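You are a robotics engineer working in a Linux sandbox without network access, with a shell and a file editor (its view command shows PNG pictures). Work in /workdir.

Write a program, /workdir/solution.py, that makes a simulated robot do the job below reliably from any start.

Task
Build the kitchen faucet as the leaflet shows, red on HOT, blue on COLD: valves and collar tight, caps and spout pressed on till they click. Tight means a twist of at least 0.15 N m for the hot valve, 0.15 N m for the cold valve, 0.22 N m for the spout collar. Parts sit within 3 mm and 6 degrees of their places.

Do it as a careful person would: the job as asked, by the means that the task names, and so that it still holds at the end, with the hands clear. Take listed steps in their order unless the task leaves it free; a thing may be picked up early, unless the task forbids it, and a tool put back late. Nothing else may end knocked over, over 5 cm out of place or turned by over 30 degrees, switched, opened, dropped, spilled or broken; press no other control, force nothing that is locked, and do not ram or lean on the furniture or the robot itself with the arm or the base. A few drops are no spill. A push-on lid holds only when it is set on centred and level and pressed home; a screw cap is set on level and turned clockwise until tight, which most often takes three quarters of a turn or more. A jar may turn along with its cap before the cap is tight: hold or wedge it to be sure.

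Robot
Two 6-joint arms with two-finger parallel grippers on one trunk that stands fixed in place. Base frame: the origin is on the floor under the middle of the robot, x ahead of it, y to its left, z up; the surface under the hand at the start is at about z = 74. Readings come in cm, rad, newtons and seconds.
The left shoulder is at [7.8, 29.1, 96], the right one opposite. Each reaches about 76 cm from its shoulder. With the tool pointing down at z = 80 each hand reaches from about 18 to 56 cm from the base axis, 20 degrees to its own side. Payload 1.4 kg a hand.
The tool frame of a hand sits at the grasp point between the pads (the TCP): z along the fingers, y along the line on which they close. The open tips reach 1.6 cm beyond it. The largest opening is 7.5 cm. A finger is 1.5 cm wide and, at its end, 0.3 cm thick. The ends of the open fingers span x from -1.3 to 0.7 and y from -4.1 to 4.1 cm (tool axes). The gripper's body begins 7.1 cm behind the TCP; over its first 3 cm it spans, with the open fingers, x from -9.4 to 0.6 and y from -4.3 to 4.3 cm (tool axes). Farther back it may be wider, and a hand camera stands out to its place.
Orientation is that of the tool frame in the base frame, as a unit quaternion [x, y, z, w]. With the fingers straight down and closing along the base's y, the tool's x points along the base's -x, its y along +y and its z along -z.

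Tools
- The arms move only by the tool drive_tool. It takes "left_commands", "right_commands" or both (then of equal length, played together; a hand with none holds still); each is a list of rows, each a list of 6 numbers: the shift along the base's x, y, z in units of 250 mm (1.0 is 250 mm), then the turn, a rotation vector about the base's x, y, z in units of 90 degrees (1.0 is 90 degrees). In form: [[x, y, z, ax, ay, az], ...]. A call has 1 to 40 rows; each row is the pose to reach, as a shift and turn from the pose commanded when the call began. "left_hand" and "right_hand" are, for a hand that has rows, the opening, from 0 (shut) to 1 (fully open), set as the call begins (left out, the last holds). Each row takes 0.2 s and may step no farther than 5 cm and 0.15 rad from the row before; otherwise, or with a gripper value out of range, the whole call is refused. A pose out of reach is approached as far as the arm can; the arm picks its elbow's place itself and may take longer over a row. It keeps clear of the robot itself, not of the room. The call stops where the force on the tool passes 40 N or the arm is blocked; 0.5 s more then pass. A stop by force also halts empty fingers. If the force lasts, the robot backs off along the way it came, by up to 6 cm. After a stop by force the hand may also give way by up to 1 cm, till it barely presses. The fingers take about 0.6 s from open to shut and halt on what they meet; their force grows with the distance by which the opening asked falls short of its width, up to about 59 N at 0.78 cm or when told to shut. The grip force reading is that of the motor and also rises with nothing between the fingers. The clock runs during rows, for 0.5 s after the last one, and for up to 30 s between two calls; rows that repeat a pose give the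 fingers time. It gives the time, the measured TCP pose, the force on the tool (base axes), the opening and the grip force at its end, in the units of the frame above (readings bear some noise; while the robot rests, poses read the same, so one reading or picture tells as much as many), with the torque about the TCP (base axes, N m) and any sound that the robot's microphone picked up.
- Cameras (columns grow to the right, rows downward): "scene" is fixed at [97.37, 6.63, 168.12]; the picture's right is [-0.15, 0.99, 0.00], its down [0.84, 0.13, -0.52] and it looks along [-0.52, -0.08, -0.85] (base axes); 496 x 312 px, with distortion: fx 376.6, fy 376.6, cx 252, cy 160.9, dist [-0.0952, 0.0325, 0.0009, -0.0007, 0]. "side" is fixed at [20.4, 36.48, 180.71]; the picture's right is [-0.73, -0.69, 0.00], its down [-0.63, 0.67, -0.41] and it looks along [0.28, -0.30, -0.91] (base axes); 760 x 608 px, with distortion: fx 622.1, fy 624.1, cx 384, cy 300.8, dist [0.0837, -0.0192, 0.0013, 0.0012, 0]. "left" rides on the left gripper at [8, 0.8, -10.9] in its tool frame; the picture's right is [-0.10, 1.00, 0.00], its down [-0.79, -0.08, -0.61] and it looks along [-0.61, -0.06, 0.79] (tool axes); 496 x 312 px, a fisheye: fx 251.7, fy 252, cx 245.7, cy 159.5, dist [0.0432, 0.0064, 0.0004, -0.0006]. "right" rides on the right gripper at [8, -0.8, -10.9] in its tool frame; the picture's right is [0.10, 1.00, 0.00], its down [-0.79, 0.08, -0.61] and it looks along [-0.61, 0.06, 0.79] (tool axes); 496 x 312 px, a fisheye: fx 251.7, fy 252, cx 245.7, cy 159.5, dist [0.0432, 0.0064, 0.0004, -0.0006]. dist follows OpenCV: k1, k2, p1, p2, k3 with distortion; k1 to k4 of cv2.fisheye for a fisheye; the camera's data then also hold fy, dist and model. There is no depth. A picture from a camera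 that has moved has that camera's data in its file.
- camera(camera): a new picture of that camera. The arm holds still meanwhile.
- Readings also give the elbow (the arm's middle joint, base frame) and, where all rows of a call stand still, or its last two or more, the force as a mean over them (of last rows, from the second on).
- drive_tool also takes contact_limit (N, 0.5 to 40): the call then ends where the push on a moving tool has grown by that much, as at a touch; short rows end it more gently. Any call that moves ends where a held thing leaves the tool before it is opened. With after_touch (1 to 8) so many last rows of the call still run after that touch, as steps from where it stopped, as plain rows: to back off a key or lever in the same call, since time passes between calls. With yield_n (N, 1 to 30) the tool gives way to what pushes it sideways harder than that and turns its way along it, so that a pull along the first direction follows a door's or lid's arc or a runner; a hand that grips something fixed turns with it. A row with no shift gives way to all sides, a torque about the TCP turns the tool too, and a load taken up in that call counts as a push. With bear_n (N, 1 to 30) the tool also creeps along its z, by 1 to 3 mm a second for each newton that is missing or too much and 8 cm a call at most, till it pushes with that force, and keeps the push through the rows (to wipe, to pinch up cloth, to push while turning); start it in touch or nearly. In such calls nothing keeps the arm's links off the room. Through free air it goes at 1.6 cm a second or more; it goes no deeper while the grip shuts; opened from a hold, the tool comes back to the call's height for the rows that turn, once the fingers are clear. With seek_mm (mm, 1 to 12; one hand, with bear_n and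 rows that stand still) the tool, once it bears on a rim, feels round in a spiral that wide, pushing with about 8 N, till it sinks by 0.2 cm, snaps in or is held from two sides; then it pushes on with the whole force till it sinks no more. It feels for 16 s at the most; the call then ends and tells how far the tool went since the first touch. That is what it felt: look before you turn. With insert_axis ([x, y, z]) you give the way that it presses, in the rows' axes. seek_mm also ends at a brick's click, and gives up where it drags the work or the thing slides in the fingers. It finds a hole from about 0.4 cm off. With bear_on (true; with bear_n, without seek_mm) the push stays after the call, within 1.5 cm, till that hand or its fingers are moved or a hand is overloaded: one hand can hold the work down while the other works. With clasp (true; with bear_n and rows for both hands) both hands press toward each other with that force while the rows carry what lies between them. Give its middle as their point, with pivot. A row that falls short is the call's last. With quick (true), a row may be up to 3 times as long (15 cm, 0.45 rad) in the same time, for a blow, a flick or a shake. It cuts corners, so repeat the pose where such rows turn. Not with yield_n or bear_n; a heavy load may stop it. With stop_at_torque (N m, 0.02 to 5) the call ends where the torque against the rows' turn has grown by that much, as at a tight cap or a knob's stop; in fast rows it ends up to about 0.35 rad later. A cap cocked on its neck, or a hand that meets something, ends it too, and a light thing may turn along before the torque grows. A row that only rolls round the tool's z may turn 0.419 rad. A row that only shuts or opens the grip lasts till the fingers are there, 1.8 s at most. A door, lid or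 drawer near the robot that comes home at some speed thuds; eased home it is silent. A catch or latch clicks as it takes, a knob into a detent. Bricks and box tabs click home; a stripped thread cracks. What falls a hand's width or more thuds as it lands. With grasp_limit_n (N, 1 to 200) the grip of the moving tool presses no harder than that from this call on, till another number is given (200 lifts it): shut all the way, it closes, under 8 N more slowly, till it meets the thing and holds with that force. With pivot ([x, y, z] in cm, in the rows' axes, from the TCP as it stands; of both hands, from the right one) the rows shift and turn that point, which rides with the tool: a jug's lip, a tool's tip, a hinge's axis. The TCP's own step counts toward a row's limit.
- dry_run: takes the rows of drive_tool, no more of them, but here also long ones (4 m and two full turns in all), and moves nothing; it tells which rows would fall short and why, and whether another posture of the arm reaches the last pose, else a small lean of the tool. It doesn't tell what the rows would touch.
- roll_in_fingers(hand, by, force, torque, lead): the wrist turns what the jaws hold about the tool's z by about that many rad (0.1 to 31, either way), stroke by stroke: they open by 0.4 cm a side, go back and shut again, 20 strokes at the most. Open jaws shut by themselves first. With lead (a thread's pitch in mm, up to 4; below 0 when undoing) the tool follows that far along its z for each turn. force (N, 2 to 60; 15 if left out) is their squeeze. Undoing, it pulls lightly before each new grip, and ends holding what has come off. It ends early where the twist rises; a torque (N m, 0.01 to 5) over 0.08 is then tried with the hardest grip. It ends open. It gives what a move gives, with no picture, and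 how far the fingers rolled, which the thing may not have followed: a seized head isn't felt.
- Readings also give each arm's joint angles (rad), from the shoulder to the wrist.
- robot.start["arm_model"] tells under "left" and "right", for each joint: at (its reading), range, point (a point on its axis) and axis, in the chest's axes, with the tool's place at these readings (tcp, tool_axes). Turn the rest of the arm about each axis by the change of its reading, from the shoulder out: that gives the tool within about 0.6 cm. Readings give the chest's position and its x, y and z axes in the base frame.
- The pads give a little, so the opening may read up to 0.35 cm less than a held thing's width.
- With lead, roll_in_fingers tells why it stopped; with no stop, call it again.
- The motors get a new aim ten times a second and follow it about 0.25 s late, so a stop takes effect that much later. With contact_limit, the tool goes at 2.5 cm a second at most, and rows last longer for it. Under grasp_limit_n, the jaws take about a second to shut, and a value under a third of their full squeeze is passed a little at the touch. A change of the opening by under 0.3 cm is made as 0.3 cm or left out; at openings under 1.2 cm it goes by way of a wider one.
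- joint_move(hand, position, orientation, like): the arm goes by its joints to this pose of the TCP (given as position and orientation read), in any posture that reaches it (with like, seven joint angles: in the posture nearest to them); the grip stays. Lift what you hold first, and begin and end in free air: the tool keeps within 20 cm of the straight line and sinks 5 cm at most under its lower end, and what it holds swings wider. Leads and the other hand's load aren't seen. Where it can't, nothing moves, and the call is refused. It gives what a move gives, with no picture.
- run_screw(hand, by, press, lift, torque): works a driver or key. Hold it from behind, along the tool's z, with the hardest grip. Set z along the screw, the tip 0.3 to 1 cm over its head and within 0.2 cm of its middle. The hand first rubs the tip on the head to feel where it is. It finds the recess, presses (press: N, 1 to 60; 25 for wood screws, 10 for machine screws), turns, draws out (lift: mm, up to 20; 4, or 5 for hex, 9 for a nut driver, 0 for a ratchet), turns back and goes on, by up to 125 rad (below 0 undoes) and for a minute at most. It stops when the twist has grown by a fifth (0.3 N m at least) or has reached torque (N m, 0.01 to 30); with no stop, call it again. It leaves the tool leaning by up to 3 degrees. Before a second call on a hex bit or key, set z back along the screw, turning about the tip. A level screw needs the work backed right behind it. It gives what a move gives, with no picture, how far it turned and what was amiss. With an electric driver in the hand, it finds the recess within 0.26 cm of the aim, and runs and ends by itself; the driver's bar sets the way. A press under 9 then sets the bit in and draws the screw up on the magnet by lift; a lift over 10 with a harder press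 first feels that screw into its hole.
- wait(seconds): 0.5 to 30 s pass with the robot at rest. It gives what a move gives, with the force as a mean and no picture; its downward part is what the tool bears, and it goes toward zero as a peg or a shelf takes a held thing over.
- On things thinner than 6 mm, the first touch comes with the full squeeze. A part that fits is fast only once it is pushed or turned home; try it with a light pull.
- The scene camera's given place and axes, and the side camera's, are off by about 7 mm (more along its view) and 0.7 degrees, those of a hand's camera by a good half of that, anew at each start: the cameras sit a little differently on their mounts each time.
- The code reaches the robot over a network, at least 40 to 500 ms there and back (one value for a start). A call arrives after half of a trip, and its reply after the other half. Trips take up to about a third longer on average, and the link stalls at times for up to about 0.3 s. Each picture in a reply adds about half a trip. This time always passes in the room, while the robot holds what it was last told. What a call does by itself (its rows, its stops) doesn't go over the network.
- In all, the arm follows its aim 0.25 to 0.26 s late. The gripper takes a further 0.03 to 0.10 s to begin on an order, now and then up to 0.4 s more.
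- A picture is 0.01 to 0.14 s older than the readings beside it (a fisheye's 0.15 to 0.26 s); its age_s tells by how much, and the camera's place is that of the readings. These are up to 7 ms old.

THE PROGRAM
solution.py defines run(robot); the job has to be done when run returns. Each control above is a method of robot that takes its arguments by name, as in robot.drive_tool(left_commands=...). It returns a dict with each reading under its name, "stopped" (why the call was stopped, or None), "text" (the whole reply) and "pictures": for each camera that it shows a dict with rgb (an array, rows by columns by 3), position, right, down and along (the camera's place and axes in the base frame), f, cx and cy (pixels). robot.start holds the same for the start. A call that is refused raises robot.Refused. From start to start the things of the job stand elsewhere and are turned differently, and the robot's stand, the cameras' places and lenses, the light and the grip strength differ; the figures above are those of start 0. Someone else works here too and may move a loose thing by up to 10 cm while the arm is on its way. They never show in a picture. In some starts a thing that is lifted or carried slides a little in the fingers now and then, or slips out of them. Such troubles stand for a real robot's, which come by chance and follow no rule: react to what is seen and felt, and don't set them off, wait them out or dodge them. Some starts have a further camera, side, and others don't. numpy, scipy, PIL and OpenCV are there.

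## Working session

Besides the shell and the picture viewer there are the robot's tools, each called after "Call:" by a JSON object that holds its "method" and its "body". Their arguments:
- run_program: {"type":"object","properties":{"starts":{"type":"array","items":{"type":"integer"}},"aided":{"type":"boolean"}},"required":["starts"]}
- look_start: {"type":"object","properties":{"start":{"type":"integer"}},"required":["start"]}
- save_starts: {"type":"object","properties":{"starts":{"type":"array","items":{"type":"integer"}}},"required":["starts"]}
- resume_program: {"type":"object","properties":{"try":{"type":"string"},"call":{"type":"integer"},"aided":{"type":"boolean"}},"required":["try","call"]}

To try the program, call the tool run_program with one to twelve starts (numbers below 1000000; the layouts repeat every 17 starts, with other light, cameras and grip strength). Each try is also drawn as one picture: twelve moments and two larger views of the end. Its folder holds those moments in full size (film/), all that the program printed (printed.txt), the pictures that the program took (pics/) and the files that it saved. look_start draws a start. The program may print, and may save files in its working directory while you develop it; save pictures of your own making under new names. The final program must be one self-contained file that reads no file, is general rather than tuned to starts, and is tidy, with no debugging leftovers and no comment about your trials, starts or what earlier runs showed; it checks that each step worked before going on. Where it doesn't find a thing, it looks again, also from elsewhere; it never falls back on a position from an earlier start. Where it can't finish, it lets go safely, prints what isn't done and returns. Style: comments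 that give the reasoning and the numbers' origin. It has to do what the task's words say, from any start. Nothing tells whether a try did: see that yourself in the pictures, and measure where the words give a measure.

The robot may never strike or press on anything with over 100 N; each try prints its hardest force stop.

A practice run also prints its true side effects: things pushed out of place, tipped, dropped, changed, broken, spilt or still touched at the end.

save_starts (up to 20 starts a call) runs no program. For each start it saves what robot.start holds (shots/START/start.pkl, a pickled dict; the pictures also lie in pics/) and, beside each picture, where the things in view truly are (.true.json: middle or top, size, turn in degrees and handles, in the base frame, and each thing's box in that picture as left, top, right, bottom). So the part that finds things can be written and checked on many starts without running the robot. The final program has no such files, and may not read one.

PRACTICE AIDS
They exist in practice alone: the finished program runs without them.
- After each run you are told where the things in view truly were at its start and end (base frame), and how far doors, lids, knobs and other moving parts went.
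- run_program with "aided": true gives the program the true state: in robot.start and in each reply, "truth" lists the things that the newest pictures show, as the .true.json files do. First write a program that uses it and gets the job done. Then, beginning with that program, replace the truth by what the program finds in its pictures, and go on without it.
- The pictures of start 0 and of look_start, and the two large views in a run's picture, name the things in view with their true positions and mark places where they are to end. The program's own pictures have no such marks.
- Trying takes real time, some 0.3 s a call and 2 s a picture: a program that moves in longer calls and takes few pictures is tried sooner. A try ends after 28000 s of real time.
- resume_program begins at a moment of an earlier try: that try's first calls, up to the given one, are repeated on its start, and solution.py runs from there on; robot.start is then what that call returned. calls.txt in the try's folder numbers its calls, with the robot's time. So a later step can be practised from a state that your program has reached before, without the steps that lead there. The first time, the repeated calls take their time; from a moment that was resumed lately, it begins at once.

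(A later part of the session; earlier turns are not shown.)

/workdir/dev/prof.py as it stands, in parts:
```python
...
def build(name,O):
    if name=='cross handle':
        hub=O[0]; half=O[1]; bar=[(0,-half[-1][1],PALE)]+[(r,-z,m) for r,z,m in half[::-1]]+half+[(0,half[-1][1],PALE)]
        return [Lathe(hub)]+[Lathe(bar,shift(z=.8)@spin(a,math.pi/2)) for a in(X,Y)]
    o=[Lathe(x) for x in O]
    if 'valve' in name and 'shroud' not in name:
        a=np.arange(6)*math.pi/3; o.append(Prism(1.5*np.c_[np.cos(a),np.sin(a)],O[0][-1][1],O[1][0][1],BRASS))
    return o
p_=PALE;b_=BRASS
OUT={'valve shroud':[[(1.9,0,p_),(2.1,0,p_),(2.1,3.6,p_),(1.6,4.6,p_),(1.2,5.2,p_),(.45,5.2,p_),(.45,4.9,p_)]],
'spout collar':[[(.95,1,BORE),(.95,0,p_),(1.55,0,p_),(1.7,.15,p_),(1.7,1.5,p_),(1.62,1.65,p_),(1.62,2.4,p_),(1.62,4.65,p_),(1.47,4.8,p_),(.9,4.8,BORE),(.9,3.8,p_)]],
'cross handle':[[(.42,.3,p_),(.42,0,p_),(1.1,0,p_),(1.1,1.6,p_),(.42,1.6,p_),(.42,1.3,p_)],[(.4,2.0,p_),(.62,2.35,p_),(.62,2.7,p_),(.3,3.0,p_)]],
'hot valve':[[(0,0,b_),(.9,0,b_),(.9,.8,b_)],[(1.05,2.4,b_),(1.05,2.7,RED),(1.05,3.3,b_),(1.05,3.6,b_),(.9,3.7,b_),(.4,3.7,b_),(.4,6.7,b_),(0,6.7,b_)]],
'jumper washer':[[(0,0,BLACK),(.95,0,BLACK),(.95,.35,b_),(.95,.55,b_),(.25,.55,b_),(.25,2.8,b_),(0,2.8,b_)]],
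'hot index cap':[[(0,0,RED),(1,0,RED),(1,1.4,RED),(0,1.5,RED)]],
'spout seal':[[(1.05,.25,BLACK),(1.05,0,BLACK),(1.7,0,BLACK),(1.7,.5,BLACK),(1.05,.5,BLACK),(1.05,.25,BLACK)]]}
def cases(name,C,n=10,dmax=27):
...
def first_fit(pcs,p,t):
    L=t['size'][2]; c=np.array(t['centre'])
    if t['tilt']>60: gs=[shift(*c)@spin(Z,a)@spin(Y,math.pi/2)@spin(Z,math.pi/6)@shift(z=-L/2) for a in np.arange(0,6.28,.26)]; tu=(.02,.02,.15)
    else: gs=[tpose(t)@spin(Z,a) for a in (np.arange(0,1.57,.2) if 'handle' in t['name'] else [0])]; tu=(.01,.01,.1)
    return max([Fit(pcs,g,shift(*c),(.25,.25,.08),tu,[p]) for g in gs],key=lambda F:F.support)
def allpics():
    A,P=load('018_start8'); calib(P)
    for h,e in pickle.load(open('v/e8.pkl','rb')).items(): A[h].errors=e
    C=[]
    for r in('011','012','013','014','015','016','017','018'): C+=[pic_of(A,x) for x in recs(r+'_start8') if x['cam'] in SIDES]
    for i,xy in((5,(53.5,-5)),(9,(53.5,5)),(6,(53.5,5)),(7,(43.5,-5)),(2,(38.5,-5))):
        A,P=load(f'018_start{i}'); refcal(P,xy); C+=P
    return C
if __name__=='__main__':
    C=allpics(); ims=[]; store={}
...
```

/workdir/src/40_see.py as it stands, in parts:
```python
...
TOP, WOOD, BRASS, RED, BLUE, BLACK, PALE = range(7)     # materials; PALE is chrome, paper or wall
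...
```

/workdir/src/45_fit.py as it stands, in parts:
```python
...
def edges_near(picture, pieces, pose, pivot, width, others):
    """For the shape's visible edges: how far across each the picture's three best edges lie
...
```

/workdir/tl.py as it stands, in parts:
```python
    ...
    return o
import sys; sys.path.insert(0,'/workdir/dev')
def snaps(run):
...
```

View /workdir/v/g1.png

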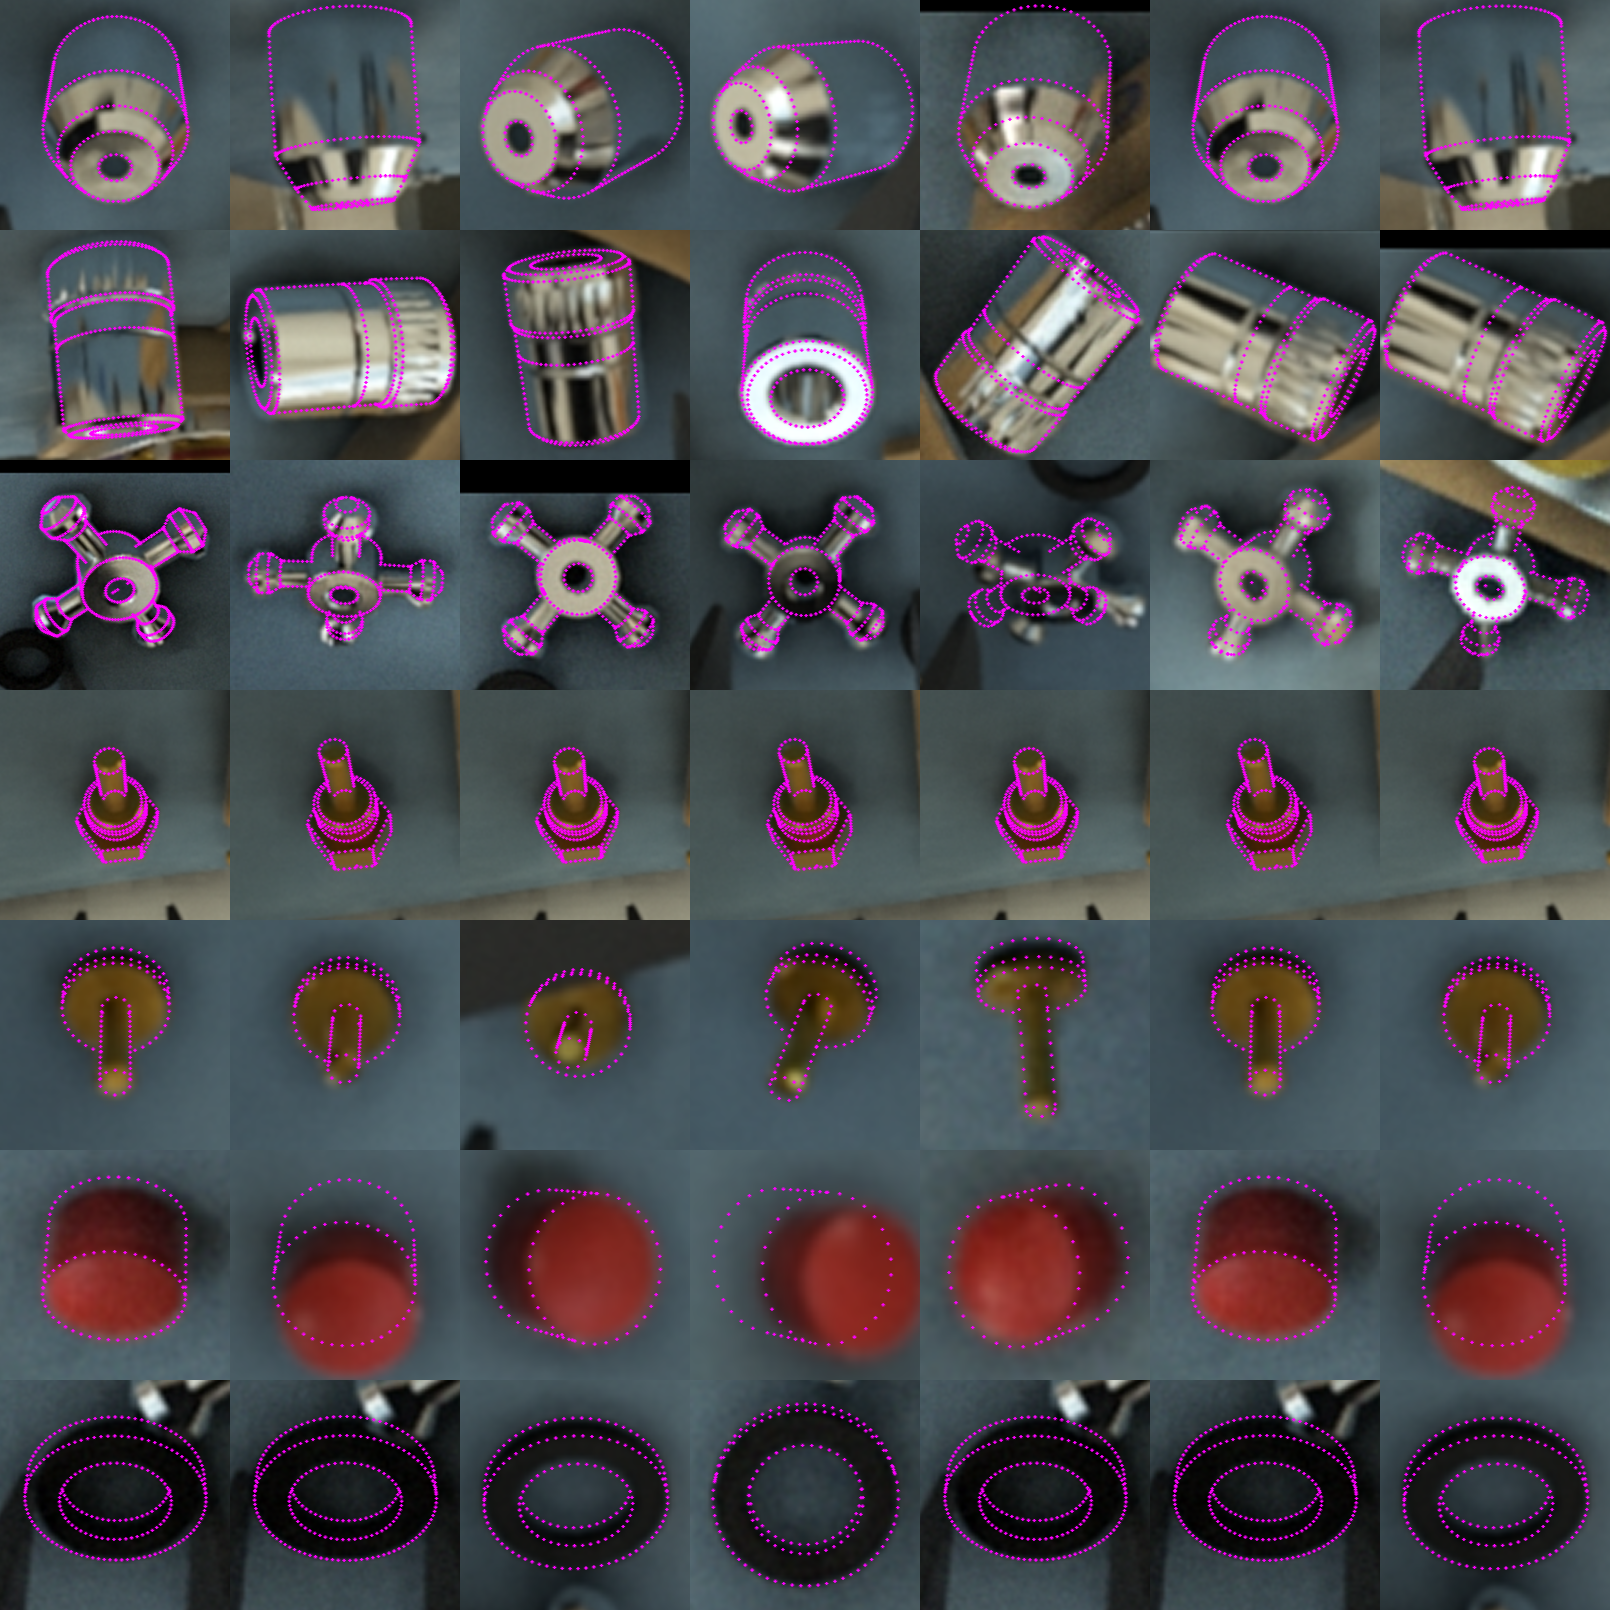

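```bash
cd /workdir; cat > dev/prof2.py <<'E'
import sys; sys.path.insert(0,'/workdir/dev')
from prof import *
def subst(O,k,old,new): return [[tuple(new if (j==k and v==old) else v for j,v in enumerate(c)) for c in o] for o in O]
def score(name,O,K):
    pcs=build(name,O); s=0
    for p,pose,piv in K:
        w,c,m=edges_near(p,pcs,pose,piv,2.5,()); s+=(c*np.exp(-.5*(w/.8)**2)).max(1).mean()
    return s/len(K)
def tune(name,O,K,H,rounds=(.08,.05,.03,.02)):
    for st_ in rounds:
        best=score(name,O,K)
        for k in(0,1):
            for v in sorted({c[k] for o in O for c in o}):
                if v==0 or (k==1 and v==H): continue
                for d in(st_,-st_):
                    n=round(v+d,3)
                    if any(abs(c[k]-n)<.015 for o in O for c in o if c[k]!=v): continue
                    O2=subst(O,k,v,n); s=score(name,O2,K)
                    if s>best+.001: best,O=s,O2; break
        pcs=build(name,O); F=[Fit(pcs,pose,piv,(.08,.08,.05),(.01,.01,.03),[p]) for p,pose,piv in K]; K=[(k[0],f.pose,f.pivot) for k,f in zip(K,F)]
    return O,K,best
if __name__=='__main__':
    C=allpics(); ims=[]
    OUT['hot index cap']=[[(0,0,RED),(1,0,RED),(1,1.25,RED),(0,1.5,RED)]]
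    for name,h,H in(('valve shroud',52,5.2),('spout collar',48,4.8),('cross handle',55,1.6),('hot valve',58,6.7),('jumper washer',30,2.8),('hot index cap',25,1.5),('spout seal',32,.5)):
        pcs=build(name,OUT[name]); K=cases(name,C,14,34 if name=='hot valve' else 30); F=[first_fit(pcs,p,t) for d,p,t in K]
        m=np.median([f.support for f in F]); K=[(p,f.pose,f.pivot) for (d,p,t),f in zip(K,F) if f.support>.85*m and f.count>25]
        s0=score(name,OUT[name],K); O,K,s=tune(name,OUT[name],K,H); print(name,len(K),round(s0,2),round(s,2),[[c[:2] for c in o] for o in O])
E
time python3 dev/prof2.py
```

```text
valve shroud 8 0.43 0.51 [[(1.9, 0), (2.1, 0), (2.1, 3.78), (1.52, 4.68), (1.2, 5.2), (0.42, 5.2), (0.42, 4.9)]]
spout collar 13 0.39 0.41 [[(0.95, 1), (0.95, 0), (1.6, 0), (1.7, 0.07), (1.7, 1.58), (1.62, 1.65), (1.62, 2.53), (1.62, 4.65), (1.47, 4.8), (0.85, 4.8), (0.85, 3.8)]]
cross handle 8 0.39 0.47 [[(0.44, 0.3), (0.44, 0), (1.18, 0), (1.18, 1.6), (0.44, 1.6), (0.44, 1.3)], [(0.38, 2.06), (0.62, 2.38), (0.62, 2.78), (0.3, 3.0)]]
hot valve 4 0.42 0.55 [[(0, 0), (0.82, 0), (0.82, 0.77)], [(0.97, 2.32), (0.97, 2.7), (0.97, 3.45), (0.97, 3.47), (0.82, 3.7), (0.35, 3.7), (0.35, 6.7), (0, 6.7)]]
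jumper washer 6 0.53 0.62 [[(0, 0), (0.89, 0), (0.89, 0.48), (0.89, 0.52), (0.27, 0.52), (0.27, 2.8), (0, 2.8)]]
hot index cap 5 0.7 0.82 [[(0, 0), (0.97, 0), (0.97, 1.17), (0, 1.5)]]
spout seal 3 0.72 0.72 [[(1.07, 0.25), (1.07, 0), (1.7, 0), (1.7, 0.5), (1.07, 0.5), (1.07, 0.25)]]
real	1m7.394s
user	1m6.065s
sys	0m1.484s
```

```bash
cd /workdir; ls; ls src dev; wc -l src/*
```

```text
dev
dv.py
mk.sh
pics
runs
shots
solution.py
src
start0
tl.py
v
dev:
ba.py
base.py
bias.py
col.py
col2.py
col3.py
e1.py
e2.py
e3.py
e4.py
e5.py
e6.py
em.py
exp.py
f1.py
f2.py
f3.py
f4.py
f5.py
f6.py
f7.py
prof.py
prof2.py
rec.py
x.py

src:
10_geo.py
20_arm.py
30_plan.py
40_see.py
45_fit.py
50_faucet.py
  145 src/10_geo.py
  132 src/20_arm.py
  131 src/30_plan.py
   90 src/40_see.py
  240 src/45_fit.py
   70 src/50_faucet.py
  808 total
```

```bash
cd /workdir; cat src/10_geo.py src/20_arm.py src/30_plan.py
```

```text
import copy
import math

import cv2
import numpy as np
from scipy import ndimage
from scipy.optimize import least_squares
from scipy.spatial.transform import Rotation

TABLE = 74.0
UP = np.array([0.0, 0.0, 1.0])
X, Y, Z = 0, 1, 2


# ------------------------------------------------------------------ poses
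# A pose is a 4 x 4 matrix. Most helpers also take stacks of them.

def unit(v):
    v = np.asarray(v, float)
    return v / (np.linalg.norm(v, axis=-1, keepdims=True) + 1e-12)


def shift(x=0.0, y=0.0, z=0.0):
    x, y, z = np.broadcast_arrays(x, y, z)
    T = np.tile(np.eye(4), x.shape + (1, 1))
    T[..., 0, 3], T[..., 1, 3], T[..., 2, 3] = x, y, z
    return T


def spin(axis, angle):
    angle = np.asarray(angle, float)
    T = np.tile(np.eye(4), angle.shape + (1, 1))
    i, j = (axis + 1) % 3, (axis + 2) % 3
    T[..., i, i] = T[..., j, j] = np.cos(angle)
    T[..., j, i], T[..., i, j] = np.sin(angle), -np.sin(angle)
    return T


def frame(position, rotvec=(0.0, 0.0, 0.0)):
    T = shift(*position)
    T[:3, :3] = cv2.Rodrigues(np.array(rotvec, float))[0]
    return T


def place_of(T):
    return T[..., :3, 3]


def rotvec_between(A, B):
    """The turn, about the base's axes, that takes pose A to pose B."""
    return Rotation.from_matrix(B[..., :3, :3] @ np.swapaxes(A[..., :3, :3], -1, -2)).as_rotvec()


def inverse(T):
    return np.linalg.inv(T)


def carry(T, points):
    """Points given in frame T, in the frame that T is given in."""
    return np.asarray(points, float) @ np.swapaxes(T[..., :3, :3], -1, -2) + (
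        T[:3, 3] if T.ndim == 2 else T[..., None, :3, 3])


def moved(T, step, rotvec=(0.0, 0.0, 0.0)):
    """Pose T shifted along, and turned in place about, the base's axes."""
    return frame(place_of(T) + step, rotvec) @ shift(*-place_of(T)) @ T


def raised(T, height):
    return shift(z=height) @ T


def wrap(angle, period=2 * math.pi):
    return (angle + period / 2) % period - period / 2


def heading(v):
    return math.atan2(v[1], v[0])


def distance(a, b):
    return float(np.linalg.norm(np.asarray(a, float) - b))


DOWN = np.diag([-1.0, 1.0, -1.0, 1.0])


def pointing(azimuth, tilt):
    """Tool with its fingers down, leaning by tilt toward azimuth, camera on the other side."""
    return spin(Z, azimuth) @ spin(Y, -np.asarray(tilt, float)) @ DOWN


# ------------------------------------------------------------------ arm geometry
# Lengths and ranges are those of robot.start["arm_model"], without its dummy joint.

SIDES = {"left": 1.0, "right": -1.0}
JOINT_RANGE = np.array([[-2.583, 3.019], [-1.536, 2.059], [0.035, 3.054],
                        [-1.536, 1.536], [0.035, 3.107], [-2.059, 2.059]])
UPPER_ARM, FOREARM, FOREARM_BEND = 26.4, math.hypot(24.5, 6.0), math.atan2(6.0, 24.5)
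WRIST_LINK = 7.4
WRIST_TO_TCP = np.array([4.4, 0.0, 16.63])


def arm_base(side):
    return np.array([6.0, 30.0 * side, 96.0])


def wrist_link(side, q):
    """Frame of the link between the wrist's pitch and yaw joints, at the yaw joint."""
    q = np.moveaxis(np.asarray(q, float), -1, 0)
    return (shift(*arm_base(side)) @ spin(Z, -side * q[0]) @ shift(2.0) @ spin(Y, q[1])
            @ shift(z=UPPER_ARM) @ spin(Y, q[2] - math.pi / 2) @ shift(24.5, 0.0, 6.0)
            @ spin(Y, q[3] - math.pi / 2) @ shift(z=-WRIST_LINK))


def forward(side, q):
    q = np.asarray(q, float)
    return (wrist_link(side, q) @ spin(X, side * (q[..., 4] - math.pi / 2))
            @ spin(Z, side * q[..., 5]) @ DOWN @ shift(*WRIST_TO_TCP))


def solve_joints(side, T):
    """Elbow-up joint angles for tool pose T, and how many cm the arm could still stretch."""
    wrist = place_of(T) - T[..., :3, :3] @ WRIST_TO_TCP - arm_base(side)
    azimuth = np.arctan2(wrist[..., 1], wrist[..., 0])
    hand = spin(Z, -azimuth) @ T @ DOWN
    yaw = -np.arcsin(np.clip(hand[..., 1, 2], -1, 1))
    pitch = np.arctan2(hand[..., 0, 2], hand[..., 2, 2])
    rest = spin(X, -yaw) @ spin(Y, -pitch) @ hand
    roll = np.arctan2(rest[..., 1, 0], rest[..., 0, 0])
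    out = np.hypot(wrist[..., 0], wrist[..., 1]) - 2.0 + WRIST_LINK * np.sin(pitch)
    up = wrist[..., 2] + WRIST_LINK * np.cos(pitch)
    span = np.hypot(out, up)
    bend = np.arccos(np.clip((span ** 2 - UPPER_ARM ** 2 - FOREARM ** 2) / (2 * UPPER_ARM * FOREARM), -1, 1))
    shoulder = np.arctan2(out, up) - np.arctan2(FOREARM * np.sin(bend), UPPER_ARM + FOREARM * np.cos(bend))
    elbow = bend + FOREARM_BEND
    q = np.stack([-side * azimuth, shoulder, elbow, pitch - shoulder - elbow + math.pi,
                  side * yaw + math.pi / 2, side * roll], -1)
    return q, UPPER_ARM + FOREARM - span


def joint_room(side, T):
    """How far (rad) pose T is from the arm's limits; 10 cm of stretch count as one rad."""
    q, stretch = solve_joints(side, T)
    return np.minimum(np.minimum(q - JOINT_RANGE[:, 0], JOINT_RANGE[:, 1] - q).min(-1), stretch / 10)


# ------------------------------------------------------------------ moving an arm

FULL_OPENING = 7.5
# Set-up errors of an arm, as one vector: joint zero offsets (degrees), sag of the joints
# under the arm's weight (degrees at full lever), shift (cm) and turn (degrees) of its camera.
OFFSETS, SAG, CAMERA_SHIFT, CAMERA_TURN = slice(0, 6), slice(6, 10), slice(10, 13), slice(13, 16)
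ERROR_SPREAD = np.r_[[1.5] * 6, [0.4] * 4, [0.3] * 3, [0.6] * 3]


def joint_errors(q, errors):
    """True minus read joint angles."""
    upper = q[..., 1]
    fore = upper + q[..., 2] - math.pi / 2
    hand = fore + q[..., 3] - math.pi / 2
    # Horizontal levers (cm) of the three links, weighted by the mass that each joint bears.
    r1, r2, r3 = UPPER_ARM * np.sin(upper), 24.5 * np.cos(fore) + 6 * np.sin(fore), -12 * np.sin(hand)
    load = np.stack([(r1 + 0.7 * r2 + 0.3 * r3) / 30, (r2 + 0.5 * r3) / 25, r3 / 12,
                     np.cos(q[..., 4]) * np.cos(hand)], -1)
    degrees = errors[OFFSETS] + np.zeros_like(q)
    degrees[..., 1:5] += errors[SAG] * load
    return np.radians(degrees)


class Rig:
    """Makes the robot's calls and keeps its latest readings."""

    def __init__(self, robot):
        self.robot, self.readings = robot, robot.start

    def call(self, name, **arguments):
        reply = getattr(self.robot, name)(**arguments)
        if "clock" in reply:
            self.readings = reply
        return reply


class Arm:
    """One arm. Its methods take and give true poses; the readings' errors are dealt with here."""

    def __init__(self, rig, name):
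        self.rig, self.name, self.side = rig, name, SIDES[name]
        self.errors = np.zeros(len(ERROR_SPREAD))
        self.aim = self.read_pose()          # the pose last commanded, as the robot reckons it
        self.opening = self.width
        camera = rig.robot.start["pictures"][name]
        axes = np.array([camera["right"], camera["down"], camera["along"]], float).T
        self.given_mount = inverse(self.aim) @ frame(camera["position"], Rotation.from_matrix(axes).as_rotvec())

    def reading(self, what):
        return self.rig.readings[f"{self.name}_{what}"]

    def read_pose(self):
        return frame(self.reading("position"), Rotation.from_quat(self.reading("orientation")).as_rotvec())

    def to_true(self, T):
        q = solve_joints(self.side, T)[0]
        return forward(self.side, q + joint_errors(q, self.errors))

    def to_read(self, T):
        q = solve_joints(self.side, T)[0]
        return forward(self.side, q - joint_errors(q, self.errors))

    @property
    def pose(self):
        return self.to_true(self.read_pose())

    @property
    def mount(self):
        """The camera's pose in the tool frame."""
        return self.given_mount @ frame(self.errors[CAMERA_SHIFT], np.radians(self.errors[CAMERA_TURN]))

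    @property
    def width(self):
        return self.reading("gripper_width")

    def room(self, T):
        """joint_room for true poses; the limits apply to the read angles."""
        q, stretch = solve_joints(self.side, T)
        q = q - joint_errors(q, self.errors)
        inside = np.minimum(q - JOINT_RANGE[:, 0], JOINT_RANGE[:, 1] - q).min(-1)
        return np.minimum(inside, stretch / 10)

    def rows(self, poses):
        steps = (place_of(poses) - place_of(self.aim)) / 25
        return np.c_[steps, rotvec_between(self.aim, poses) / (math.pi / 2)].tolist()

    def send(self, poses, opening=None, **how):
        """One drive_tool call through these read poses. Tells whether it got to the last."""
        how[f"{self.name}_commands"] = self.rows(poses)
        if opening is not None:
            self.opening = min(opening, FULL_OPENING)
            how[f"{self.name}_hand"] = self.opening / FULL_OPENING
        reply = self.rig.call("drive_tool", **how)
        arrived = not reply["stopped"] and "out of reach" not in reply["text"]
        # After a stop or a call that feels its way, the robot goes on from where it is.
        self.aim = poses[-1] if arrived and "bear_n" not in how else self.read_pose()
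        return arrived

    def drive(self, goals, step=3.0, turn=0.12, rest=0, **how):
        """Go through the true poses in straight lines, by step cm and turn rad a row at most."""
        poses, last = [], self.aim
        for goal in self.to_read(np.reshape(goals, (-1, 4, 4))):
            way, about = place_of(goal) - place_of(last), rotvec_between(last, goal)
            count = max(1, math.ceil(max(np.linalg.norm(way) / step, np.linalg.norm(about) / turn)))
            poses += [moved(last, way * k / count, about * k / count) for k in range(1, count + 1)]
            last = goal
        poses = np.array(poses + [last] * rest)
        while len(poses):
            # A row's turn is counted from the call's start, so keep that under half a turn.
            too_far = np.linalg.norm(rotvec_between(self.aim, poses[:40]), axis=1) > 2.8
            count = int(np.argmax(too_far)) if too_far.any() else 40
            if not self.send(poses[:count], **how):
                return False
            poses = poses[count:]
        return True

    def hold_still(self, rows, **how):
        return self.send(np.tile(self.aim, (rows, 1, 1)), **how)

    def nudge(self, way, about=(0.0, 0.0, 0.0), **how):
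        """Move from the commanded pose, so that the joints' lag is kept as it is."""
        return self.drive(moved(self.to_true(self.aim), way, about), **how)

    def settle(self, goal, within=0.07):
        """The soft joints stop a millimetre or more off their aim: take that out."""
        for _ in range(4):
            way, about = place_of(goal) - place_of(self.pose), rotvec_between(self.pose, goal)
            if np.linalg.norm(way) < within and np.linalg.norm(about) < 0.012:
                break
            self.nudge(0.8 * way, 0.8 * about)


# ------------------------------------------------------------------ keeping clear

class Solid:
    """A box, or a cylinder round its z, given by the pose of its middle and its half sizes."""

    def __init__(self, pose, half, is_round=False):
        self.pose, self.half, self.is_round = pose, np.array(half, float), is_round

    def gap(self, points):
        local = np.abs((points - place_of(self.pose)) @ self.pose[:3, :3])
        if self.is_round:
            local[..., 0], local[..., 1] = np.hypot(local[..., 0], local[..., 1]), 0.0
        beyond = local - self.half
        return np.linalg.norm(np.maximum(beyond, 0), axis=-1) + np.minimum(beyond.max(-1), 0)

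    def contains(self, points):
        return self.gap(points) < -0.05

    def edges(self, eye, spacing):
        return np.zeros((0, 12))


def block(pose, half_x, half_y, low, high):
    return Solid(pose @ shift(z=(low + high) / 2), (half_x, half_y, (high - low) / 2))


def drum(pose, radius, low, high):
    return Solid(pose @ shift(z=(low + high) / 2), (radius, radius, (high - low) / 2), True)


# The shelf that the arms stand on, and their shoulders, as the fixed cameras show them.
PLATFORM = block(shift(3.5), 11.8, 44.0, 80.2, 86.1)
SHOULDERS = [drum(shift(6.0, 30.0 * side), 6.0, 86.0, 104.0) for side in SIDES.values()]

# A finger is a triangular plate. Rows: tool z, x of its far edge, its thickness (cm).
FINGER = np.array([[1.6, -0.55, 0.3], [0.8, -1.3, 0.5], [0.0, -2.1, 0.7], [-1.0, -3.2, 0.95],
                   [-2.0, -4.3, 1.2], [-3.0, -5.6, 1.5], [-4.0, -7.0, 1.8], [-5.0, -10.0, 2.1],
                   [-6.3, -10.0, 2.4]])
FINGER_NEAR_EDGE = 0.65


def hand_shape(side, opening):
    """The gripper as points with radii, in its tool frame."""
    balls = []
    for z, far, thick in FINGER:
        across = np.linspace(far, FINGER_NEAR_EDGE, 2 + int(-far / 1.6))
        for sign in (-1, 1):
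            balls += [(x, sign * (opening / 2 + thick), z, 0) for x in across]
            balls += [(x, sign * opening / 2, z, 0) for x in across[[0, -1]]]
    balls += [(x, y, -8.3, 1.3) for x in np.linspace(-8.4, -0.6, 5) for y in (-3.1, -1, 1, 3.1)]
    balls += [(-4.4, 0, z, 3.0) for z in (-11, -14, -17, -20)]
    balls += [(x, 0.4 * side, -12, 0.6) for x in (0, 2, 4, 6)] + [(8.7, 0.8 * side, -11.8, 1.7)]
    balls = np.array(balls, float)
    return balls[:, :3], balls[:, 3]


WRIST_BALLS = np.array([[3.0, 0, 0, 3.4], [6.0, 0, 0, 3.4], [4.0, 0, 4.0, 3.4], [0, 0, 7.4, 4.5]])


def gaps(arm, poses, opening, solids, load=None):
    """Least distance of hand, wrist and load (tool-frame balls) to each solid, for each pose.

    Two more columns give it for the platform and, the fingertips left out, for the table."""
    points, radii = hand_shape(arm.side, opening)
    if load is not None:
        points, radii = np.r_[points, load[:, :3]], np.r_[radii, load[:, 3]]
    tips = np.r_[points[:, 2] > -0.5, [False] * len(WRIST_BALLS)]
    wrist = wrist_link(arm.side, solve_joints(arm.side, poses)[0])
    cloud = np.concatenate([carry(poses, points), carry(wrist, WRIST_BALLS[:, :3])], 1)
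    radii = np.r_[radii, WRIST_BALLS[:, 3]]
    middles = carry(poses, [[-2.0, 0.0, -9.0]])[:, 0]
    result = np.full((len(poses), len(solids) + 2), 9.0)
    for k, solid in enumerate(solids + [PLATFORM]):
        near = solid.gap(middles) < 24
        if near.any():
            result[near, k] = (solid.gap(cloud[near]) - radii).min(1)
    result[:, -1] = (cloud[..., 2] - radii - TABLE)[:, ~tips].min(1)
    return result


def strain(arm, poses, opening, solids, load=None):
    """What speaks against each pose: 0 if roomy, some units if tight, infinite if out of reach."""
    poses = np.asarray(poses)
    flat = poses.reshape(-1, 4, 4)
    room = arm.room(flat)
    cost = np.full(len(flat), np.inf)
    able = room > 0.04
    if able.any():
        gap = gaps(arm, flat[able], opening, solids + SHOULDERS, load)
        gap[:, -2] -= 1.5       # the robot itself refuses to come within 2 to 3 cm of its platform
        cost[able] = ((np.maximum(1.2 - gap, 0) ** 2).sum(1) + 20 * np.maximum(0.3 - gap, 0).sum(1)
                      + 10 * np.maximum(0.3 - room[able], 0) ** 2)
    return cost.reshape(poses.shape[:-2])


def route(arm, start, goal, solids, load=None):
    """Poses from start to goal: up, across by the joints and down, as low as is clear."""
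    def joints_at(T, height):
        q = solve_joints(arm.side, raised(T, max(0.0, height - T[2, 3])))[0]
        return np.clip(q, JOINT_RANGE[:, 0] + 0.06, JOINT_RANGE[:, 1] - 0.06)

    ends = solve_joints(arm.side, np.array([start, goal]))[0]
    best = None
    for height in (0, 86, 90, 94, 98, 103, 108, 114):
        corners = [ends[0], joints_at(start, height), joints_at(goal, height), ends[1]]
        legs = [np.linspace(a, b, 2 + int(np.abs(b - a).max() / 0.06))[1:] for a, b in zip(corners, corners[1:])]
        poses = forward(arm.side, np.concatenate(legs))
        gap = gaps(arm, poses, arm.opening, solids + SHOULDERS, load)
        gap[:, -2] -= 1.5
        gap = np.minimum(gap.min(1), poses[:, 2, 3] - TABLE - 3)
        # The ends may be tight; the need for room grows with the distance from them.
        from_ends = np.minimum(*[np.linalg.norm(place_of(poses) - place_of(T), axis=1)
                                 + 10 * np.linalg.norm(rotvec_between(T, poses), axis=1) for T in (start, goal)])
        lack = np.maximum(np.minimum(0.5 + 0.3 * from_ends, 2.5) - gap, 0).max()
        if best is None or lack < best[0] - 0.1:
            best = lack, poses
        if lack < 0.1:
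            break
    return thinned(start, best[1])


def thinned(start, poses):
    """Leave out poses while the steps stay under 3 cm and 0.12 rad, the rows' usual size."""
    kept, last = [], start
    for pose, following in zip(poses, poses[1:]):
        if distance(place_of(last), place_of(following)) > 3 or np.linalg.norm(rotvec_between(last, following)) > 0.12:
            kept.append(pose)
            last = pose
    return np.array(kept + [poses[-1]])
```

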